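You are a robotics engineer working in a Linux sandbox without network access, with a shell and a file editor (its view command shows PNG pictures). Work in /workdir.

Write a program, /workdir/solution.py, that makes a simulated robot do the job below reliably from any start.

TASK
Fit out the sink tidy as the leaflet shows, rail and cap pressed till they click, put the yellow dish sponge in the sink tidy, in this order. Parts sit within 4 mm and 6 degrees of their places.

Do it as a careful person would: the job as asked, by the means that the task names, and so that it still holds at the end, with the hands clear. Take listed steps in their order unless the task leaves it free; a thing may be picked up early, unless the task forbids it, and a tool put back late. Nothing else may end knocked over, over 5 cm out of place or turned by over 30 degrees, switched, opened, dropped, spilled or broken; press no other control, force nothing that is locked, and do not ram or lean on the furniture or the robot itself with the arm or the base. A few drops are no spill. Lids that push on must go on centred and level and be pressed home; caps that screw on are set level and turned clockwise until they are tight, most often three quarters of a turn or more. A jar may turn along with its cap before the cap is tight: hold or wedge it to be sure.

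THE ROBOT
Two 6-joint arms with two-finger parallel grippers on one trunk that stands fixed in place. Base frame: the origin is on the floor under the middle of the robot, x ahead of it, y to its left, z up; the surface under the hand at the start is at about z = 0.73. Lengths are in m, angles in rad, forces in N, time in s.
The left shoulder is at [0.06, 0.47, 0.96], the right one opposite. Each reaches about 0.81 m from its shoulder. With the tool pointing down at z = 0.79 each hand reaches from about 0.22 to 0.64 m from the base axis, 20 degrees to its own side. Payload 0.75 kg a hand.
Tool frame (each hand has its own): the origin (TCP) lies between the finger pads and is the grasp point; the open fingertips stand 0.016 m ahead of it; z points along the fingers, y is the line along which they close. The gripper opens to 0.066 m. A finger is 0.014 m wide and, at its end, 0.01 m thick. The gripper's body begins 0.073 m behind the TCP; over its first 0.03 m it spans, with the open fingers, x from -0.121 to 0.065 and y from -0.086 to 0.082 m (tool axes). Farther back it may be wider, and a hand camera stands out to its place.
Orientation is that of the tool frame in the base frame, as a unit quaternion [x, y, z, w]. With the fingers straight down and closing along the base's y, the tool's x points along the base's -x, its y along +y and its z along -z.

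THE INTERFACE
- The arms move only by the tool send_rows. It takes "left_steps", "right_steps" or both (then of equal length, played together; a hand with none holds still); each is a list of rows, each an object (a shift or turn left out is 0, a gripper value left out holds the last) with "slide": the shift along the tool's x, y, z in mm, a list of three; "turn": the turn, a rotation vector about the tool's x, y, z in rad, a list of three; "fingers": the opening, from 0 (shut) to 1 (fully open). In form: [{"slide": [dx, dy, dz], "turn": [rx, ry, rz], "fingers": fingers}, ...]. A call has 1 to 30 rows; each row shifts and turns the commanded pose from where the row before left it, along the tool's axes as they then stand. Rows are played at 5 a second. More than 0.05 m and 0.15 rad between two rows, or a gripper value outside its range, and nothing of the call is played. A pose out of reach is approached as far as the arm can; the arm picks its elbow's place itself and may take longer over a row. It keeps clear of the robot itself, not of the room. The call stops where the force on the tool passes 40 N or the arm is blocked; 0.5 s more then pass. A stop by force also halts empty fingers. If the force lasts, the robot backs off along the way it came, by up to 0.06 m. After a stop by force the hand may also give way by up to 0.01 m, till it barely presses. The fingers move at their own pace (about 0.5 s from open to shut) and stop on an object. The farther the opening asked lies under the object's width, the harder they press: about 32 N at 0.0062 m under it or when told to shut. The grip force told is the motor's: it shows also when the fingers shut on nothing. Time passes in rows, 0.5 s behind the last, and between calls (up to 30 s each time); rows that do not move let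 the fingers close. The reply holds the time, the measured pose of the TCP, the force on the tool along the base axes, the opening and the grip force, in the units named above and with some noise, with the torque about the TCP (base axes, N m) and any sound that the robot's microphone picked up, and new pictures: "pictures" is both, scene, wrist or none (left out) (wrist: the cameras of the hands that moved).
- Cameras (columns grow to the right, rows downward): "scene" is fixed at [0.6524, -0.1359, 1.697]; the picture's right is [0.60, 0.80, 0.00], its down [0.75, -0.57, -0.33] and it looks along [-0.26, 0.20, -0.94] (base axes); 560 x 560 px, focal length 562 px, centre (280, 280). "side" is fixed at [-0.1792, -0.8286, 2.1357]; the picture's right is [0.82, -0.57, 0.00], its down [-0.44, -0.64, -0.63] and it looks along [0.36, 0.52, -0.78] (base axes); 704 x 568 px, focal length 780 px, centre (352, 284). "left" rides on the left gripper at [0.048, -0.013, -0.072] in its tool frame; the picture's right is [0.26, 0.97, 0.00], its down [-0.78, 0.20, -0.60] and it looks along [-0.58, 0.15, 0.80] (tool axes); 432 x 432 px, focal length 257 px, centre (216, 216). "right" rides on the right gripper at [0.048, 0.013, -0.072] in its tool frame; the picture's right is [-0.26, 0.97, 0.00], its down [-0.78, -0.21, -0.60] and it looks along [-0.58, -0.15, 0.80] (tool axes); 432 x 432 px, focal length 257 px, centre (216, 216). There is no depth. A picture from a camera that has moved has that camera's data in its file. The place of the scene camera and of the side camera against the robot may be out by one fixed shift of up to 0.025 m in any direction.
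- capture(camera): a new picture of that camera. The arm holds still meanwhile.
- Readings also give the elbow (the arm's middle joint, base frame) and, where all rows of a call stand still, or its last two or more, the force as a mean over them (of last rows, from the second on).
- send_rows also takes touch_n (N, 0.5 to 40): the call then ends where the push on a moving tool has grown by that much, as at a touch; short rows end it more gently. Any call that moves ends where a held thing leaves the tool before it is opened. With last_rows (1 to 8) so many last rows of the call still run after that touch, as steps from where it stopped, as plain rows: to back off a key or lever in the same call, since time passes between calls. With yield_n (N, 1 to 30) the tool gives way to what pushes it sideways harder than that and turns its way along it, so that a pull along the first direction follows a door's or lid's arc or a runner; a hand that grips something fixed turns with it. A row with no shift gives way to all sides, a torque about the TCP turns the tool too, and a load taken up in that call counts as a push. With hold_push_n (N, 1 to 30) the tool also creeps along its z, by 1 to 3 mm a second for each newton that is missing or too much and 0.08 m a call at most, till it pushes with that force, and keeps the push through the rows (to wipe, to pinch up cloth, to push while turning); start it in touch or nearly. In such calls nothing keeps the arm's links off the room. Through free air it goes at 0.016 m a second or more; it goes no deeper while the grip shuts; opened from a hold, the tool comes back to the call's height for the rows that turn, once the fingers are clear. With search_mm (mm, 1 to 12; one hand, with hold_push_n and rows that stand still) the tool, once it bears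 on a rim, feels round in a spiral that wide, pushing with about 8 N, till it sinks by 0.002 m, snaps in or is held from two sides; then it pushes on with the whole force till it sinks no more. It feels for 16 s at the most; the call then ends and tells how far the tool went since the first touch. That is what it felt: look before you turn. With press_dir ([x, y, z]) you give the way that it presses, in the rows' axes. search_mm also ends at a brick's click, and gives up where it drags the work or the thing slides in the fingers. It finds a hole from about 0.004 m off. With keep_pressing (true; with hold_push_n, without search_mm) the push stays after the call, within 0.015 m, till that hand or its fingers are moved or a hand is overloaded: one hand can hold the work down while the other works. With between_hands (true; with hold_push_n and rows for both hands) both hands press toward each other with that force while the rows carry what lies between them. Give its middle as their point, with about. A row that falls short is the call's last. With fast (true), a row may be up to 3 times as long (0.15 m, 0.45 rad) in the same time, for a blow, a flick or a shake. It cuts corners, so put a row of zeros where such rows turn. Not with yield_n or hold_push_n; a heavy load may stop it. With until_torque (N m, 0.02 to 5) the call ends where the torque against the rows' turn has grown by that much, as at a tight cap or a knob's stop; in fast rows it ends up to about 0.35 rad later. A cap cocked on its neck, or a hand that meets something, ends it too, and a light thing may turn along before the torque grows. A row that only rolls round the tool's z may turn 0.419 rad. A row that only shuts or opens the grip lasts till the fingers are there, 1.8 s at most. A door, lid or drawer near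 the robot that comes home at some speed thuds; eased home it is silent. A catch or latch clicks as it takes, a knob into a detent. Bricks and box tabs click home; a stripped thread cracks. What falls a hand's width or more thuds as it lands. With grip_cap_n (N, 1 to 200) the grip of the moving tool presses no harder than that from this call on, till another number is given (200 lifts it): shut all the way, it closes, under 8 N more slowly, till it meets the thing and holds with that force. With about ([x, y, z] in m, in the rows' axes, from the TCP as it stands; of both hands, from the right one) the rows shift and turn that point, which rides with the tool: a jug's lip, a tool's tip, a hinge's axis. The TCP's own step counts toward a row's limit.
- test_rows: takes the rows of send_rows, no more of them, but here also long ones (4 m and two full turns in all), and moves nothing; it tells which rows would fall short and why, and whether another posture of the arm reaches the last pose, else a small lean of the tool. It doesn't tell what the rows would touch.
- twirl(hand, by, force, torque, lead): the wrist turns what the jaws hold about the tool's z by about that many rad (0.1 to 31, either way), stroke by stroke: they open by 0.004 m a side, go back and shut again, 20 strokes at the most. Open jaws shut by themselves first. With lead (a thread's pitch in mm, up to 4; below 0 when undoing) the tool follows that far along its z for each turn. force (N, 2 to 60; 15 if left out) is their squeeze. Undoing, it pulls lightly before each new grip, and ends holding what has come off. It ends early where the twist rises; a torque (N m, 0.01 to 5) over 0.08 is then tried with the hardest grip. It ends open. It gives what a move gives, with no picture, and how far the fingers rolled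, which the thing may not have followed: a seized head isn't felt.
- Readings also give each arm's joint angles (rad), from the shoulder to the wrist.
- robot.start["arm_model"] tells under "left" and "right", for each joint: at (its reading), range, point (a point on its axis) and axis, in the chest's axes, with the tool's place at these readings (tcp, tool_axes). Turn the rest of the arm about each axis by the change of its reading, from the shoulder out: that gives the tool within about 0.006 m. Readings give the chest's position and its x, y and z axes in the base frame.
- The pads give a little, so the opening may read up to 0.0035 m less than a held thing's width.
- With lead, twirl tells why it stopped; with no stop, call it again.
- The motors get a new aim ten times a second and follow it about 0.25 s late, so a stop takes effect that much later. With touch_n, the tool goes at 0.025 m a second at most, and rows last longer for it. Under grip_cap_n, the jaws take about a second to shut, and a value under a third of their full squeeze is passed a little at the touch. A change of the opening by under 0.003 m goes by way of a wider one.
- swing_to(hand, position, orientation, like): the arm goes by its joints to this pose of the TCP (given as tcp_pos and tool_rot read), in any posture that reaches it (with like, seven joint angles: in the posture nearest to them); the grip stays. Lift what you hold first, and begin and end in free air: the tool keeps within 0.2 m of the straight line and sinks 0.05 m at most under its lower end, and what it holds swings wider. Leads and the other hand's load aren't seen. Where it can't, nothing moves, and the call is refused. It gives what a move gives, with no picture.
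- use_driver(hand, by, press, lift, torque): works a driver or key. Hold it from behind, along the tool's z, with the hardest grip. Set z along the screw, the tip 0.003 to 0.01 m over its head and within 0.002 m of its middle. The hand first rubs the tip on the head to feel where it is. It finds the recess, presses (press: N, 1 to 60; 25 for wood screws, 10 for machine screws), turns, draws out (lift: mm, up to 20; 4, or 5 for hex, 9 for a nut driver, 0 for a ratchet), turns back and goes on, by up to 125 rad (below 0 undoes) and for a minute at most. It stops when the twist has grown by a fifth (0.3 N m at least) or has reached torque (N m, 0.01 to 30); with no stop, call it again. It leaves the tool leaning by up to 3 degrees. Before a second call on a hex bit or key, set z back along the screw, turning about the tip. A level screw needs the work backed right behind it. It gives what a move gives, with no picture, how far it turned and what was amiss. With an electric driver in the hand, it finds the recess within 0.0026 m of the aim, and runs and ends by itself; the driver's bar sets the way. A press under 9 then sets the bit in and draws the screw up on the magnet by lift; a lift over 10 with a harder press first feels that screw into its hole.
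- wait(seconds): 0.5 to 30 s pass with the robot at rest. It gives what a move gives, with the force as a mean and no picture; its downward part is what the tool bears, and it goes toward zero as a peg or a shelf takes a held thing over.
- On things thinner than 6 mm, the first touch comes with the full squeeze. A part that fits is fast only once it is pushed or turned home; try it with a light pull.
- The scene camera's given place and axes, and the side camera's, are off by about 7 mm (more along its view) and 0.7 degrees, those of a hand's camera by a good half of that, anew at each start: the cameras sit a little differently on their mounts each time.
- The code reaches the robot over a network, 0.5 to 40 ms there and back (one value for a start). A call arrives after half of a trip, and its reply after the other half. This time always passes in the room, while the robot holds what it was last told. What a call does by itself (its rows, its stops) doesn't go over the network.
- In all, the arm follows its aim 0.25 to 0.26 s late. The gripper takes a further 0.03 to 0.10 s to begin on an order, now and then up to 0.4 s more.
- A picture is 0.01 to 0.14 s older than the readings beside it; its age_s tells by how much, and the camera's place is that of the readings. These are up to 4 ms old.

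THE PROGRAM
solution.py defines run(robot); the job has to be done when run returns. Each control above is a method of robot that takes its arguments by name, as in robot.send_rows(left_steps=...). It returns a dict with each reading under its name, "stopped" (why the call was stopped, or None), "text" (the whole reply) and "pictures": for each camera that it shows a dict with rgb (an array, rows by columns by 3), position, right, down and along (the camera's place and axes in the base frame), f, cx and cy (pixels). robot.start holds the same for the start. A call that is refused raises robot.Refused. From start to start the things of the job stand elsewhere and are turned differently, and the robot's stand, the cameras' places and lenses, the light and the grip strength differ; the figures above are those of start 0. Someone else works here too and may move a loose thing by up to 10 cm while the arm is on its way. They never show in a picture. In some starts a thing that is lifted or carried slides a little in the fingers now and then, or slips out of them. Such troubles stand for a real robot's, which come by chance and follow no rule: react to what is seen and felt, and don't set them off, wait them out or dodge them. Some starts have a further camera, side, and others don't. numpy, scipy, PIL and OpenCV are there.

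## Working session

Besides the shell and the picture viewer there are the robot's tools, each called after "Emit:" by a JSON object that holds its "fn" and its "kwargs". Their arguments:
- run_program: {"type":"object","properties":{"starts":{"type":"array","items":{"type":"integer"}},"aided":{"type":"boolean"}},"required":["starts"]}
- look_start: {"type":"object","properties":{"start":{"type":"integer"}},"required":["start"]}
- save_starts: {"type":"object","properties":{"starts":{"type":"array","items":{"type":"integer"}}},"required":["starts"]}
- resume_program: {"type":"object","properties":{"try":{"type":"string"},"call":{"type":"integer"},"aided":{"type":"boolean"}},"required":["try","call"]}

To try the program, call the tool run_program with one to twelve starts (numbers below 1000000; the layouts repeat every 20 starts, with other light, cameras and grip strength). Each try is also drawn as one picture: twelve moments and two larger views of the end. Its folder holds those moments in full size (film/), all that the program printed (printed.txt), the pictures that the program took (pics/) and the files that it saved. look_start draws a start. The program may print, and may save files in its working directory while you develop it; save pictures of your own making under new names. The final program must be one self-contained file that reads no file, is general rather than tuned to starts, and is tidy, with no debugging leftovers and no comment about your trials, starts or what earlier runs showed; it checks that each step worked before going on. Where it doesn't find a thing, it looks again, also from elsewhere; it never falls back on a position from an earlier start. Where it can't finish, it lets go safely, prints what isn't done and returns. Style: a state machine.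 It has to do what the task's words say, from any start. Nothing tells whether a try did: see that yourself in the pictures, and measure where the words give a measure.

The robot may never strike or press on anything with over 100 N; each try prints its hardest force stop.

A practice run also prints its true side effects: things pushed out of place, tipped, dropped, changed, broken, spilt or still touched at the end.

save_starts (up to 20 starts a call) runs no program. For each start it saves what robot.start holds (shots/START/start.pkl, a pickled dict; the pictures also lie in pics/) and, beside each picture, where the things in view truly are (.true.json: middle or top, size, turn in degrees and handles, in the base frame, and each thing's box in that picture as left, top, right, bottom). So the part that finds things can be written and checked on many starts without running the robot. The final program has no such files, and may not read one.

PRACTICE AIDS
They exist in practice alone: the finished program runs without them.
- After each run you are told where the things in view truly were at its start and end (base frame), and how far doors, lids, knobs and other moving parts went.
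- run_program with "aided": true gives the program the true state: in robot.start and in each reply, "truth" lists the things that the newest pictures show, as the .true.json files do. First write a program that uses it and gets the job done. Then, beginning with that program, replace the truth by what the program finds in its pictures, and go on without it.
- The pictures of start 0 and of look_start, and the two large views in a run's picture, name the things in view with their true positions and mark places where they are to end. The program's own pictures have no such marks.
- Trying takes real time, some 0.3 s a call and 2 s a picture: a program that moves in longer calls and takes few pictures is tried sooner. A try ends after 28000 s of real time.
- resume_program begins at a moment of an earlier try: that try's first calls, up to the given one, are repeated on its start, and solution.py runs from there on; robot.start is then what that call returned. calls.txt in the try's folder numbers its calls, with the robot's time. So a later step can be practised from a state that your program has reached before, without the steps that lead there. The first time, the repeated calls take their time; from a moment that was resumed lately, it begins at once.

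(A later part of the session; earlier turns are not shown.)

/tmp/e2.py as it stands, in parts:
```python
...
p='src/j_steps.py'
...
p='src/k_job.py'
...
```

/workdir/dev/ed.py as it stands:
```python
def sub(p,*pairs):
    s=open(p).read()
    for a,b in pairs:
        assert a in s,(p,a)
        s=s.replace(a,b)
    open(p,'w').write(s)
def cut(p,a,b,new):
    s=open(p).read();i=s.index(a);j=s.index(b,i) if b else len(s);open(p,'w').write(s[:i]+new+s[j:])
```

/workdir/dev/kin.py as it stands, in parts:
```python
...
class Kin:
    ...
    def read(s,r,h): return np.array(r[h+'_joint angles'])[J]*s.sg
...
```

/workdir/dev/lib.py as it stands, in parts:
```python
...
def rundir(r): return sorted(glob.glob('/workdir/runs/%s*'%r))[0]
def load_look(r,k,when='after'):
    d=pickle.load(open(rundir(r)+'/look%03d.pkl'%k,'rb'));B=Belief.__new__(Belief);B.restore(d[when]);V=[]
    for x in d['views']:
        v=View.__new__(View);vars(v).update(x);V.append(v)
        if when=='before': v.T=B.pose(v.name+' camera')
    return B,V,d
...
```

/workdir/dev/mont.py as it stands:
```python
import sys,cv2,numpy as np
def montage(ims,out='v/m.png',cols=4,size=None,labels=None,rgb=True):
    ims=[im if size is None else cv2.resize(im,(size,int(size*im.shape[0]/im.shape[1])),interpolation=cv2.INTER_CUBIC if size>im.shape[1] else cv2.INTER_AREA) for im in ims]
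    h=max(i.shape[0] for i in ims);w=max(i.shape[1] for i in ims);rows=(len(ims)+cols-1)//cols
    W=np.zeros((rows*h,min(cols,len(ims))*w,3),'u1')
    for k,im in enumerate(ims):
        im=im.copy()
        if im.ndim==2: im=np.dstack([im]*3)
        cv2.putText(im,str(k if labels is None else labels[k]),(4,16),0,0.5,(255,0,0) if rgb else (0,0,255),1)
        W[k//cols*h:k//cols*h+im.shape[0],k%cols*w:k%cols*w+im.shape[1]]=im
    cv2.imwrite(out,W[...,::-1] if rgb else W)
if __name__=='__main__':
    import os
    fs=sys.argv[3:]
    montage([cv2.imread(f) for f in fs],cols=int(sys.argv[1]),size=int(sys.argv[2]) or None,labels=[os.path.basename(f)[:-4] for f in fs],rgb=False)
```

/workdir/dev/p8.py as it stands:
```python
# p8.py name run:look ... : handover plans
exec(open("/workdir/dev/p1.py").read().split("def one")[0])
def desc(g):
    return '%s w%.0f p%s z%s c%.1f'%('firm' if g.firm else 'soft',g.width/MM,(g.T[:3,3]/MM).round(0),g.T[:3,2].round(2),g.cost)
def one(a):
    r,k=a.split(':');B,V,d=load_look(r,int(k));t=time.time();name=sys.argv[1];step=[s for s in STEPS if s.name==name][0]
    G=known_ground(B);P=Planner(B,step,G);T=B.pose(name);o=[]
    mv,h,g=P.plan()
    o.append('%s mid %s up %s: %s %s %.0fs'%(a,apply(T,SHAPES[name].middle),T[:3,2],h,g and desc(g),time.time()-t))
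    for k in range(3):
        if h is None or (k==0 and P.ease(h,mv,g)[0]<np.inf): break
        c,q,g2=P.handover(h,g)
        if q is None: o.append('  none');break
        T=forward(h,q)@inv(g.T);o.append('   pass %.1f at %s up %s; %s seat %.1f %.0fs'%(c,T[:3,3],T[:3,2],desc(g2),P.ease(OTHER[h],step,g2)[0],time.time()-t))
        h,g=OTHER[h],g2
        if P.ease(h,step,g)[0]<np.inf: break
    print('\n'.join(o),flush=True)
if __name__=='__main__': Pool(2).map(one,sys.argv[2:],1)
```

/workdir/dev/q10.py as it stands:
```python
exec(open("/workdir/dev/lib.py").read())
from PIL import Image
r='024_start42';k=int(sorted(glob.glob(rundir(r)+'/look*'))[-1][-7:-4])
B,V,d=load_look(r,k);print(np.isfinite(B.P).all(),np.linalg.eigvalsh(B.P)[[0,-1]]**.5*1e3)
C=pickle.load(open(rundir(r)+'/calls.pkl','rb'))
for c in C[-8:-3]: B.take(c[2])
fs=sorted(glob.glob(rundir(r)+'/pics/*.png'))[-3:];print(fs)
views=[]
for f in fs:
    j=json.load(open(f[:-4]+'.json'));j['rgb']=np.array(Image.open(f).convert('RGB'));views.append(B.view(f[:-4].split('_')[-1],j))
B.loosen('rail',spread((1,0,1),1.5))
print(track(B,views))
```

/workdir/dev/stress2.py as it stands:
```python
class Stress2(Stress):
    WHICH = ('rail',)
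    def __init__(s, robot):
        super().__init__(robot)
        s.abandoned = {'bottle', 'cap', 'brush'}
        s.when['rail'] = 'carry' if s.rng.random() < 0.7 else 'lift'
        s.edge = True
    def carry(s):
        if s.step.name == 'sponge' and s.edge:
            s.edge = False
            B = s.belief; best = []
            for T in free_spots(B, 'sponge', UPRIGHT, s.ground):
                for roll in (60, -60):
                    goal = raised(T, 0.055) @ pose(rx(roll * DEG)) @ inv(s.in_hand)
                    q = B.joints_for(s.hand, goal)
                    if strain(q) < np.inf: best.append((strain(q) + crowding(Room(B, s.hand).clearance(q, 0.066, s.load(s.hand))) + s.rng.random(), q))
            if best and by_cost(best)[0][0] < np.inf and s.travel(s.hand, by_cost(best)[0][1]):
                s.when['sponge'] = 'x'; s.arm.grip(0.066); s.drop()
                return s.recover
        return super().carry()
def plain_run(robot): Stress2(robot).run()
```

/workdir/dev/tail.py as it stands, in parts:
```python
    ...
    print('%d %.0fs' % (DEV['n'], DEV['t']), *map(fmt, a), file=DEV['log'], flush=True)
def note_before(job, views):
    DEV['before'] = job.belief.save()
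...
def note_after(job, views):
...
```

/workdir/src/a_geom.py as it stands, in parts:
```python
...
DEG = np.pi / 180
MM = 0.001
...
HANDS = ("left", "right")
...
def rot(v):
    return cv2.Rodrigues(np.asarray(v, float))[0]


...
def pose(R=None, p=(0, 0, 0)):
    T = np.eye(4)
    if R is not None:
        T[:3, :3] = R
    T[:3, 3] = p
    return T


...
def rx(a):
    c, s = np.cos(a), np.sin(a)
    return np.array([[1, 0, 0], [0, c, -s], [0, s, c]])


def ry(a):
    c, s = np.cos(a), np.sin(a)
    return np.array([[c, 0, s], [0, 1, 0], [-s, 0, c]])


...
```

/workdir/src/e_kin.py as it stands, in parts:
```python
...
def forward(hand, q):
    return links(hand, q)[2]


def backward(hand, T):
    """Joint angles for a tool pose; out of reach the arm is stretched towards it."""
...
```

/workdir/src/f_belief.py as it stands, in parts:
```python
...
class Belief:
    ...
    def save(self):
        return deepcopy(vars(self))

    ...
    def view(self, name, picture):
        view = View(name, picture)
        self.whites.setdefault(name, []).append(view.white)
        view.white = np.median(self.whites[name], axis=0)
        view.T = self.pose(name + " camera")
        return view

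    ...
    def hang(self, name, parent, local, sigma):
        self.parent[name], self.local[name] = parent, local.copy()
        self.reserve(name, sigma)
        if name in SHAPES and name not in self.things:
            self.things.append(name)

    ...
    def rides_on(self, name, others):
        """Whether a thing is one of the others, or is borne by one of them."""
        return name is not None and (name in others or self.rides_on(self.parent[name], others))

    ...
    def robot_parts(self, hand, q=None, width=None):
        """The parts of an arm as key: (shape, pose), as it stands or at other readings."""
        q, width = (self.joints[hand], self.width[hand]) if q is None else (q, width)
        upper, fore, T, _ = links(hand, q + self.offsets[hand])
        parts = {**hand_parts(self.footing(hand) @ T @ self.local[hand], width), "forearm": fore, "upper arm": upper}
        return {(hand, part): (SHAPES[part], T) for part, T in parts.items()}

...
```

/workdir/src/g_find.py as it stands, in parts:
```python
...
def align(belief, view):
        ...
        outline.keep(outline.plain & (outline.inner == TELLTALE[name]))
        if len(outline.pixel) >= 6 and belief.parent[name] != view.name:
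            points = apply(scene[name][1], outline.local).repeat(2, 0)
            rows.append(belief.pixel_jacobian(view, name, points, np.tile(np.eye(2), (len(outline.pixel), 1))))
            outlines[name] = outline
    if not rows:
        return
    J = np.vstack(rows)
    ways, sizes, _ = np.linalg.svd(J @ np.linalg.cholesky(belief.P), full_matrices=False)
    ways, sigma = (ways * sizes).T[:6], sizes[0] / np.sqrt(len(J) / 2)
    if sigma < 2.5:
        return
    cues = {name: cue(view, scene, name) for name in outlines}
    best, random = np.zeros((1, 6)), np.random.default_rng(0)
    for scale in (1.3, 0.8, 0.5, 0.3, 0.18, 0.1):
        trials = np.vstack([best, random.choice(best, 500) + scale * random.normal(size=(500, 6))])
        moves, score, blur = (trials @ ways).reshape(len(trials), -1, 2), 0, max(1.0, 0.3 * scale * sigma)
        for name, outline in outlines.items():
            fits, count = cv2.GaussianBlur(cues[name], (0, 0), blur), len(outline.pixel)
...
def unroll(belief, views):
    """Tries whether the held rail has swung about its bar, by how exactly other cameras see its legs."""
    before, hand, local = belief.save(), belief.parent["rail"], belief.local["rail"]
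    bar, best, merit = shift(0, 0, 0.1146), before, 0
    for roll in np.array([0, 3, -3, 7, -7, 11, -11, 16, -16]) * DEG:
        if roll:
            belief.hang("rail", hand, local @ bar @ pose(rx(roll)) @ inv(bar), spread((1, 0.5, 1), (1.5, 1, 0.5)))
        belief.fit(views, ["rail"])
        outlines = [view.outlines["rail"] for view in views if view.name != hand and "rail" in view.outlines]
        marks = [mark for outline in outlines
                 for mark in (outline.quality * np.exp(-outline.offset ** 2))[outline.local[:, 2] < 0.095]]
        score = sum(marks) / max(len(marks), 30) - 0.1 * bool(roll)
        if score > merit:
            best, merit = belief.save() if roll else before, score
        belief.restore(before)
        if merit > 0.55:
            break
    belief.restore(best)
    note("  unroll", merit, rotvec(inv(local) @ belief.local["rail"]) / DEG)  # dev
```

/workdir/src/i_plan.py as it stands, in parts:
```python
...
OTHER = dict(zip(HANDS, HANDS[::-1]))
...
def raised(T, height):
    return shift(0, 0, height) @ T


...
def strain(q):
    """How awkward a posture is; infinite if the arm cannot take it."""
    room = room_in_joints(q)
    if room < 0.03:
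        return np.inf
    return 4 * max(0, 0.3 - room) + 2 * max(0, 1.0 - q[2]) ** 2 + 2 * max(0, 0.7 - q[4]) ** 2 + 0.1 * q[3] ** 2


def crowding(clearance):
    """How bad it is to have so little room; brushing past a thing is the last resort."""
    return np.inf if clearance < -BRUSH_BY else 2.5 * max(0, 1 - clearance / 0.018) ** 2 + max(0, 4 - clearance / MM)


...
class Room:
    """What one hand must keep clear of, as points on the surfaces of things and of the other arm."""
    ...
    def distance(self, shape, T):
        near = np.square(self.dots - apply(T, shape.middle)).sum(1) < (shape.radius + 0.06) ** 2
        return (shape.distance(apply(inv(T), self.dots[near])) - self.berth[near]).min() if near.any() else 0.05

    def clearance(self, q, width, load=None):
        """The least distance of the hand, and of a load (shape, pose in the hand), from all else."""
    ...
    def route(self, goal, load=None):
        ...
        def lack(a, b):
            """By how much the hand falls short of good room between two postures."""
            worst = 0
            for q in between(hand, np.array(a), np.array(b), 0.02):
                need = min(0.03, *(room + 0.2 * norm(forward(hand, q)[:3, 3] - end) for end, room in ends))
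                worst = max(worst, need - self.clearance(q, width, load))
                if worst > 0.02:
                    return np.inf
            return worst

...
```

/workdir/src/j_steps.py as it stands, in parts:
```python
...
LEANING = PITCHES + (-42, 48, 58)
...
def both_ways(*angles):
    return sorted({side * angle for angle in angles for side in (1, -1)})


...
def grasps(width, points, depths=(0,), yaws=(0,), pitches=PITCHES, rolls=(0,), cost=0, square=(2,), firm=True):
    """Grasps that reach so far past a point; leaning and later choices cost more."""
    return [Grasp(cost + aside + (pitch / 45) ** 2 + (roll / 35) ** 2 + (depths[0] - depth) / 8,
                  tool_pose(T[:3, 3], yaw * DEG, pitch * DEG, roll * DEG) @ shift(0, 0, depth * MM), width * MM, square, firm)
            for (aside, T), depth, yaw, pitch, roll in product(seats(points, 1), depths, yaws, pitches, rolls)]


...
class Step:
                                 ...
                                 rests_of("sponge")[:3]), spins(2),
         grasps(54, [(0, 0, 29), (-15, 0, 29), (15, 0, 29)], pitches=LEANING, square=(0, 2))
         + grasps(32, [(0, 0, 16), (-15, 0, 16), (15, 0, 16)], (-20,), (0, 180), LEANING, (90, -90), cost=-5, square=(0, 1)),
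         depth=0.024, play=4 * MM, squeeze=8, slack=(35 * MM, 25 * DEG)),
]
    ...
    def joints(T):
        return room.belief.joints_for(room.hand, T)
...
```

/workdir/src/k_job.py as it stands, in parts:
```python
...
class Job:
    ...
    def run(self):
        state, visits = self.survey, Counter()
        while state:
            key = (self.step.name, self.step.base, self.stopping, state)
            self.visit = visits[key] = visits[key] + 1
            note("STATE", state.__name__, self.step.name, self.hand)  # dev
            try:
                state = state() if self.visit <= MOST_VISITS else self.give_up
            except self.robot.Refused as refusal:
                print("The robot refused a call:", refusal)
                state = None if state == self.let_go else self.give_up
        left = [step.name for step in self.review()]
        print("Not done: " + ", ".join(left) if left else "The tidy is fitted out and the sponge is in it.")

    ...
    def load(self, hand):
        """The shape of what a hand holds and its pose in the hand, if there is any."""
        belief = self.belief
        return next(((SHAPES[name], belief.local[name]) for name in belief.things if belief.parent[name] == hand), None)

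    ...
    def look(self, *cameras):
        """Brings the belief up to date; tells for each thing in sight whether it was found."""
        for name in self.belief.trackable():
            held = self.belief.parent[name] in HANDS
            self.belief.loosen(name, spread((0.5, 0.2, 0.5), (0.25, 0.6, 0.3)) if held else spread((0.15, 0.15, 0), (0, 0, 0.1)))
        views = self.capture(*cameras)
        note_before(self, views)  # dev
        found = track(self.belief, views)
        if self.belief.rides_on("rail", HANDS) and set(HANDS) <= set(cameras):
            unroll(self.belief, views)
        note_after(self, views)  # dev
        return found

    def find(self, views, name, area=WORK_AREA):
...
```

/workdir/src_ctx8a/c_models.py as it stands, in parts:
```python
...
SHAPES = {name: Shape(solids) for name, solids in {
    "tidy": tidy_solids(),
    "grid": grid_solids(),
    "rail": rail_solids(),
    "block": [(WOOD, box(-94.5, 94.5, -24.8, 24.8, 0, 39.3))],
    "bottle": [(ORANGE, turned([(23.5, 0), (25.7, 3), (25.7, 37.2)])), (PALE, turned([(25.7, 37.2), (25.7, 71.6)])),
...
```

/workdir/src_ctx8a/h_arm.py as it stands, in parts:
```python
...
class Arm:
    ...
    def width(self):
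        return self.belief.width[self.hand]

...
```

```bash
cd /workdir && cat dev/r1.py | head -30; cat > dev/r2.py <<'E'
# r2.py run look call : clearance of each part along the rows of a call
exec(open("/workdir/dev/lib.py").read())
r=sys.argv[1];B,V,d=load_look(r,int(sys.argv[2]));C=pickle.load(open(rundir(r)+'/calls.pkl','rb'));k,kw,rep=C[int(sys.argv[3])-1]
h=[h for h in HANDS if h+'_steps' in kw][0];room=Room(B,h);T=forward(h,B.joints[h]);n=[n for n in B.things if B.parent[n]==h]
print('end',rep[h+'_tcp_pos'],rep[h+'_wrist_force'])
for i,row in enumerate(kw[h+'_steps']):
    T=T@pose(rot(row.get('turn',[0,0,0])),np.array(row['slide'])*MM);q=backward(h,T);parts=B.robot_parts(h,q,B.width[h])
    if n: parts[h,'load']=SHAPES[n[0]],parts[h,'gripper'][1]@B.local[n[0]]
    print(i+1,T[:3,3],*['%s %.0f'%(p[1],room.distance(*x)/MM) for p,x in parts.items() if room.distance(*x)<.03])
E
./py dev/r2.py 024_start46 52 306; ./py dev/r2.py 024_start53 37 211; sed -i 's/for c in C\[-8:-3\]: B.take(c\[2\])/for c in C[-8:-3]:\n    if "left_tool_rot" in c[2]: B.take(c[2])/' dev/q10.py; ./py dev/q10.py 2>&1 | tail -12
```

```text
# r1.py runs : replan the carries; height gained, time
exec(open("/workdir/dev/lib.py").read())
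def note(*a): print('   ',*a)
for r in sys.argv[1:]:
  for d in sorted(glob.glob('/workdir/runs/%s*'%r)):
    k=None;out=[];prev=''
    for l in open(d+'/log.txt'):
        w=l.split()
        if len(w)>2 and w[2].startswith('look#'): k=int(w[2][5:])
        if len(w)>5 and w[2]=='STATE':
            if w[3]=='carry' and prev=='lift' and w[4] in os.environ.get('ONLY',w[4]):
                B,V,x=load_look(d.split('/')[-1],k);h=w[5];n=w[4];step=[s for s in STEPS if s.name==n][0]
                L=B.local[n];g=replace(step.grasps[0],T=inv(L));t=time.time();room=Room(B,h)
                c,seat=plan_place(room,step,g)
                if seat is None or c>4: out.append(n[:3]+' -');continue
                q=B.joints_for(h,raised(B.pose(step.base)@seat@inv(L),step.depth+HOVER));path=room.route(q,(SHAPES[n],L))
                z=[apply(forward(h,p)@L,SHAPES[n].points)[:,2].min() for a,b in zip([B.joints[h]]+list(path),path) for p in between(h,a,b,.02)]
                cl=[room.clearance(p,B.width[h],(SHAPES[n],L))/MM for a,b in zip([B.joints[h]]+list(path),path) for p in between(h,a,b,.02)]
                print(n,' '.join('%.0f'%c for c in cl))
                out.append('%s %.0f/%d %.0fs'%(n[:3],(max(z)-TABLE_Z)/MM,len(path),time.time()-t))
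            prev=w[3]
    print(d.split('/')[-1],' | '.join(out),flush=True)
end [0.5323, 0.0018, 0.8752] [8.3, -12.1, -3.1]
1 [0.49 0.23 0.82] load 17
2 [0.49 0.23 0.84] load 22
3 [0.49 0.23 0.86] load 29
4 [0.49 0.23 0.89]
5 [0.49 0.23 0.87]
6 [0.5  0.22 0.87] load 28
7 [0.5  0.21 0.86] load 22
8 [0.51 0.2  0.86] load 17
9 [0.51 0.19 0.85] finger- 28 load 12
10 [0.52 0.18 0.85] finger- 22 load 8
11 [0.52 0.16 0.85] finger- 20 load 5
12 [0.53 0.14 0.85] finger- 20 gripper 30 load 5
13 [0.53 0.13 0.86] finger- 20 gripper 28 load 3
14 [0.53 0.1  0.86] finger- 11 load 14
15 [0.53 0.08 0.86] finger- 4 load 21
16 [0.53 0.06 0.87] finger- -3 load 15
17 [0.52 0.04 0.87] finger- -5 load 9
18 [0.51 0.02 0.87] finger- -4 load 3
19 [0.51 0.02 0.87] finger- -4 load 4
20 [0.52 0.02 0.85] finger- -1 load 12
21 [0.51 0.02 0.83] finger+ 13 finger- 20 lens 28 load 13
22 [0.51 0.02 0.81] finger+ -6 finger- 23 gripper 19 lens 17 load 13
23 [0.51 0.02 0.78] finger+ -7 finger- 2 gripper 4 lens 11 load 9
24 [0.51 0.02 0.78] finger+ -7 finger- 2 gripper 4 lens 11 load 9
25 [0.51 0.02 0.78] finger+ -7 finger- 2 gripper 4 lens 11 load 9
end [0.4297, -0.0035, 0.8788] [3.8, -7.7, -1.8]
1 [0.34 0.27 0.82] load 22
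2 [0.34 0.28 0.82] load 27
3 [0.34 0.29 0.82] load 27
4 [0.34 0.3  0.83] load 27
5 [0.34 0.31 0.83] load 25
6 [0.34 0.32 0.83] load 21
7 [0.33 0.33 0.84] load 17
8 [0.33 0.35 0.84] load 9
9 [0.33 0.36 0.85] load 10
10 [0.33 0.37 0.85] load 12
11 [0.33 0.37 0.85] load 10
12 [0.35 0.37 0.83] finger+ 25 load -3
13 [0.36 0.38 0.82] finger+ 14 finger- 25 load -10
14 [0.38 0.38 0.8 ] finger+ -4 finger- 18 load -16
15 [0.4  0.39 0.79] finger+ -10 finger- 9 gripper 25 load -16
16 [0.4  0.39 0.79] finger+ -10 finger- 9 gripper 25 load -16
17 [0.4  0.39 0.79] finger+ -10 finger- 9 gripper 25 load -16
True [ 0.01 37.18]
['/workdir/runs/024_start42/pics/510_right.png', '/workdir/runs/024_start42/pics/511_left.png', '/workdir/runs/024_start42/pics/512_scene.png']
  support tidy 276/92 block 110/92 sponge 10/100 grid 96/92 bottle 19/89 brush 30/100 cap 40/95 rail 286/52
  support tidy 30/100 block 69/100 sponge 10/100 grid 6/100 brush 18/100 cap 18/88 rail 21/80
  support tidy 241/91 block 41/70 grid 88/92 bottle 19/89 brush 13/100 cap 22/100 rail 267/52
  loose hands 0.75653104276389 0.7495105624360102
  refind rail 0 264 0.5160445317616241
  refind rail 0.12 257 0.4987688476967769
{'tidy': True, 'block': True, 'brush': True, 'cap': True, 'rail': True, 'grid': True, 'bottle': True}
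```

View /workdir/v/m.png

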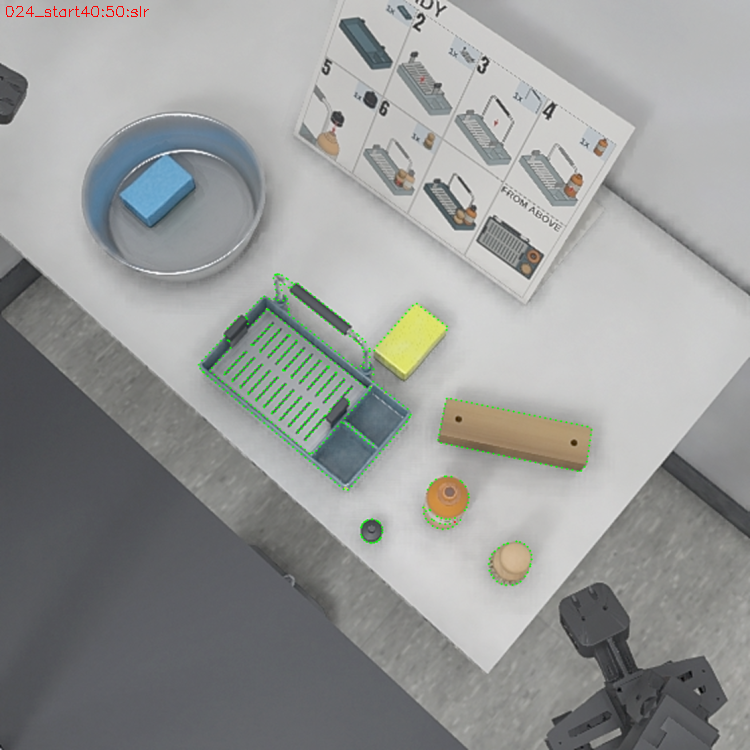

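```bash
cd /workdir && cat > /tmp/e3.py <<'E'
exec(open('/workdir/dev/ed.py').read())
sub('src/i_plan.py',('''                worst = max(worst, need - self.clearance(q, width, load))
                if worst > 0.02:
''','''                clearance = self.clearance(q, width, load)
                worst = max(worst, need - clearance)
                if worst > 0.02 or clearance < min(need, 0) - 0.003:
'''))
sub('src/j_steps.py',('''grasps(54, [(0, 0, 29), (-15, 0, 29), (15, 0, 29)], pitches=LEANING, square=(0, 2))
         + grasps(32, [(0, 0, 16), (-15, 0, 16), (15, 0, 16)], (-20,), (0, 180), LEANING, (90, -90), cost=-5, square=(0, 1)),''',
'''grasps(54, [(0, 0, 29), (-15, 0, 29), (15, 0, 29)], pitches=LEANING, square=(0, 2))
         + grasps(54, [(0, 0, 29), (-20, 0, 29), (20, 0, 29)], (0, -5), (0,), LEANING, both_ways(15, 28), cost=3, square=(0, 2))
         + grasps(32, [(0, 0, 16), (-20, 0, 16), (20, 0, 16)], (-20,), (0, 180), LEANING, both_ways(65, 90, 115), square=(0, 1)),'''))
E
python3 /tmp/e3.py; a=""; for s in 40 44 45 47; do a="$a 024_start$s:$(grep -o "look#[0-9]*" runs/024_start$s/log.txt | tail -2 | head -1 | cut -c6-)"; done; echo $a; timeout 500 ./py dev/p8.py sponge $a; ./py dev/l3.py $(for x in $a; do echo $x:s; done)
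```

```text
024_start40:50 024_start44:50 024_start45:43 024_start47:50
024_start44:50 mid [ 0.52 -0.01  0.75] up [-0.05  0.05  1.  ]: right firm w54 p[-1. -2. 33.] z[ 0.17  0.46 -0.87] c4.3 13s
024_start40:50 mid [ 0.52 -0.    0.75] up [-0.01  0.02  1.  ]: right firm w54 p[-1. -2. 33.] z[ 0.17  0.46 -0.87] c4.3 14s
024_start45:43 mid [ 0.55 -0.02  0.75] up [ 0. -0.  1.]: right firm w54 p[-3.  1. 33.] z[ 0.5  -0.22 -0.84] c4.3 19s
024_start47:50 mid [ 0.49 -0.    0.75] up [ 0. -0.  1.]: right firm w54 p[-0.  0. 29.] z[ 0.17  0.25 -0.95] c3.2 26s
```

View /workdir/v/m.png

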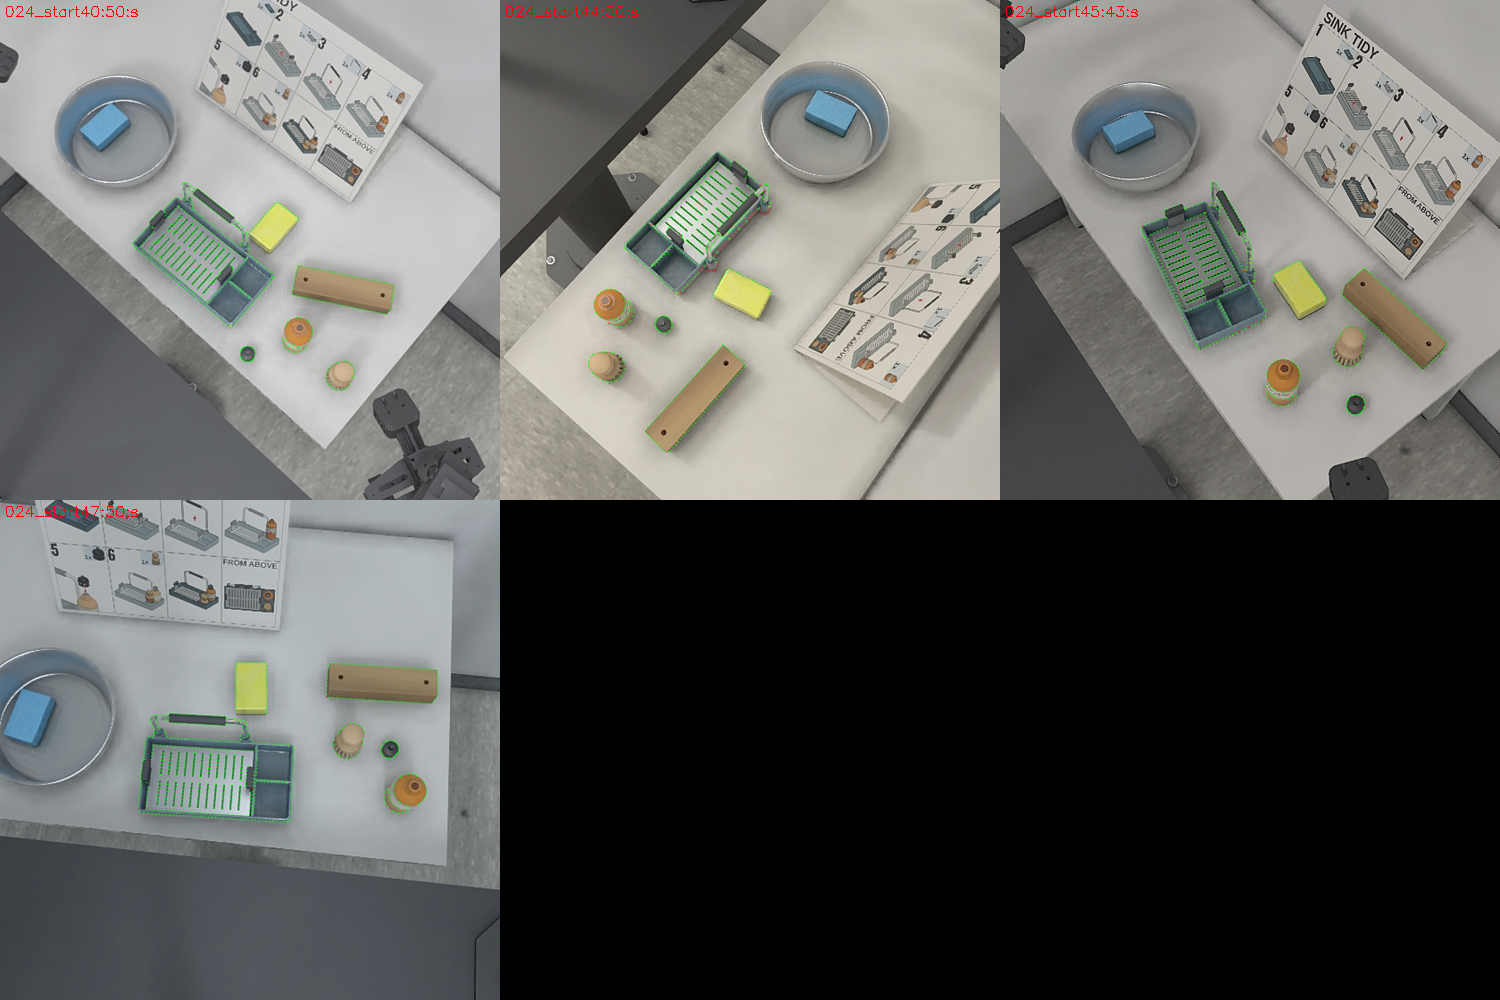

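```bash
cd /workdir && cat > /tmp/e4.py <<'E'
exec(open('/workdir/dev/ed.py').read())
sub('src/g_find.py',('''    ways, sizes, _ = np.linalg.svd(J @ np.linalg.cholesky(belief.P), full_matrices=False)
    ways, sigma = (ways * sizes).T[:6], sizes[0] / np.sqrt(len(J) / 2)
''','''    swings = J @ np.linalg.cholesky(belief.P)
    variances, modes = np.linalg.eigh(swings.T @ swings)
    ways, sigma = (swings @ modes[:, -6:]).T, np.sqrt(2 * variances[-1] / len(J))
'''),
('''    """Tries whether the held rail has swung about its bar, by how exactly other cameras see its legs."""
    before, hand, local = belief.save(), belief.parent["rail"], belief.local["rail"]
''','''    """Tries whether the rail is turned about its bar, by how exactly cameras other than its holder's see its legs."""
    before, parent, local = belief.save(), belief.parent["rail"], belief.local["rail"]
'''),
('''np.array([0, 3, -3, 7, -7, 11, -11, 16, -16]) * DEG:''','''np.array(sorted(range(-60, 61, 4), key=abs)) * DEG:'''),
('''belief.hang("rail", hand, local''','''belief.hang("rail", parent, local'''),
('''if view.name != hand and "rail" in view.outlines]''','''if view.name != parent and "rail" in view.outlines]'''),
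('''- 0.1 * bool(roll)''','''- 0.1 * bool(roll) - 0.08 * abs(roll)'''))
sub('src/k_job.py',('''        if self.belief.rides_on("rail", HANDS) and set(HANDS) <= set(cameras):
''','''        if "rail" in self.belief.things and OTHER.get(self.belief.parent["rail"]) in cameras:
'''),
('''        note_after(self, views)  # dev
        if not found:
''','''        if found and name == "rail" and belief.parent[name] is None:
            unroll(belief, views)
        note_after(self, views)  # dev
        if not found:
'''),
('''            except self.robot.Refused as refusal:
                print("The robot refused a call:", refusal)
                state = None if state == self.let_go else self.give_up
''','''            except Exception as error:
                note_error()  # dev
                print(f"{state.__name__} broke off: {error!r}")
                state = None if state == self.let_go else self.give_up if self.stopping else self.seek
'''))
sub('dev/tail.py',('''def note_before(''','''def note_error():
    import traceback; note(traceback.format_exc())
def note_before('''))
E
python3 /tmp/e4.py; grep -h unroll runs/02[34]*/log.txt | awk '{print int($4*20)/20}' | sort -n | uniq -c | tr '\n' ';'; cat > dev/q11.py <<'E'
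# q11.py run:look ... : replay unroll
exec(open("/workdir/dev/lib.py").read())
from multiprocessing import Pool
out=[]
def note(*a): out.append(a)
def one(a):
    r,k=a.split(':');B,V,d=load_look(r,int(k));t=time.time();unroll(B,V);print(a,B.parent['rail'],[v.name for v in V],'%.2f'%out[-1][1],out[-1][2],'%.0fs'%(time.time()-t),flush=True)
if __name__=='__main__': Pool(2).map(one,sys.argv[1:],1)
E
python3 - <<'E' > /tmp/looks.txt
import glob
for d in sorted(glob.glob('/workdir/runs/02[34]*')):
    cur=None;seen=set();prev=None
    for l in open(d+'/log.txt'):
        w=l.split()
        if len(w)>5 and w[2]=='STATE': prev=cur;cur=w[3:5]
        if len(w)>2 and w[2].startswith('look#') and cur[1]=='rail' and (cur[0]=='inspect' or cur[0]=='approach' and prev[0]=='offer') and cur[0] not in seen:
            seen.add(cur[0]);print(d.split('/')[-1]+':'+w[2][5:])
E
timeout 550 ./py dev/q11.py $(cat /tmp/looks.txt) 024_start42:32 024_start42:34
```

```text
      1 0;      9 0.05;     15 0.1;      9 0.15;      2 0.2;      1 0.3;      3 0.35;      2 0.4;      4 0.45;      9 0.5;      9 0.55;     10 0.6;      5 0.65;      7 0.7;      4 0.75;      1 0.8;023_start40:29 block ['scene', 'right'] 0.35 [ 0.  0. -0.] 3s
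023_start41:29 None ['scene', 'right'] 0.43 [-0.  0. -0.] 5s
023_start43:30 None ['scene', 'left'] 0.67 [ 0. -0. -0.] 0s
023_start42:32 block ['scene', 'right'] 0.48 [-0.  0.  0.] 3s
023_start45:28 None ['scene', 'left'] 0.65 [-0.  0.  0.] 0s
023_start44:28 None ['scene', 'right'] 0.52 [ 0. -0.  0.] 4s
023_start46:32 None ['scene', 'right'] 0.27 [ 0. -0.  0.] 3s
023_start48:29 None ['scene', 'right'] 0.67 [-0.  0.  0.] 0s
023_start47:30 None ['scene', 'right'] 0.50 [-0. -0.  0.] 4s
023_start49:27 block ['scene', 'right'] 0.38 [-0.  0. -0.] 3s
023_start51:28 block ['scene', 'right'] 0.49 [-0.  0. -0.] 3s
023_start53:29 None ['scene', 'left'] 0.55 [ 0.  0. -0.] 4s
024_start40:22 None ['scene', 'left'] 0.48 [ 5.11 -0.57 -1.32] 5s
024_start40:29 left ['right', 'scene'] 0.50 [-0. -0.  0.] 5s
024_start41:21 block ['scene', 'right'] 0.50 [0. 0. 0.] 3s
024_start42:22 None ['scene', 'left'] 0.30 [-0.  0.  0.] 4s
024_start43:20 block ['scene', 'right'] 0.56 [-0. -0. -0.] 0s
024_start42:29 left ['right', 'scene'] 0.52 [37.78 -0.17 -0.07] 4s
024_start44:20 block ['scene', 'right'] 0.49 [0. 0. 0.] 3s
024_start46:23 None ['scene', 'left'] 0.58 [0. 0. 0.] 0s
024_start46:38 left ['right', 'scene'] 0.57 [ 0. -0. -0.] 0s
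024_start47:22 None ['scene', 'right'] 0.59 [0. 0. 0.] 0s
024_start47:29 right ['left', 'scene'] 0.81 [ 0. -0. -0.] 0s
024_start45:20 block ['scene', 'right'] 0.51 [ 0. -0. -0.] 3s
024_start49:22 None ['scene', 'right'] 0.66 [ 0.  0. -0.] 0s
024_start49:29 right ['left', 'scene'] 0.76 [-0. -0.  0.] 0s
024_start51:22 None ['scene', 'right'] 0.59 [0. 0. 0.] 0s
024_start48:23 block ['scene', 'right'] 0.50 [-0.  0.  0.] 3s
024_start51:29 right ['left', 'scene'] 0.50 [-3.3  -0.14 -0.07] 4s
024_start53:22 block ['scene', 'right'] 0.46 [-0.  0.  0.] 3s
024_start42:32 right ['left', 'right', 'scene'] 0.41 [36.85 -0.2  -0.15] 8s
024_start42:34 right ['right', 'left', 'scene'] 0.47 [37.78 -0.    0.07] 8s
```

```bash
cd /workdir && python3 - <<'E'
exec(open('/workdir/dev/ed.py').read())
sub('dev/stress2.py',('for roll in (60, -60):','for roll, h, pitch in product((70, -70, 85, -85), (0.07, 0.09, 0.11), (0, 20, -20)):'),('raised(T, 0.055) @ pose(rx(roll * DEG))','raised(T, h) @ pose(ry(pitch * DEG) @ rx(roll * DEG))'),
('if strain(q) < np.inf: best.append((strain(q) + crowding(Room(B, s.hand).clearance(q, 0.066, s.load(s.hand))) + s.rng.random(), q))','if strain(q) < 2 and room.clearance(q, 0.066, s.load(s.hand)) > 0.015: best.append((strain(q) + 30 * h + s.rng.random(), q))'),('B = s.belief; best = []','B = s.belief; best = []; room = Room(B, s.hand)'))
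E
./build dev dev/stress.py dev/stress2.py
```

```text
2100 lines
```

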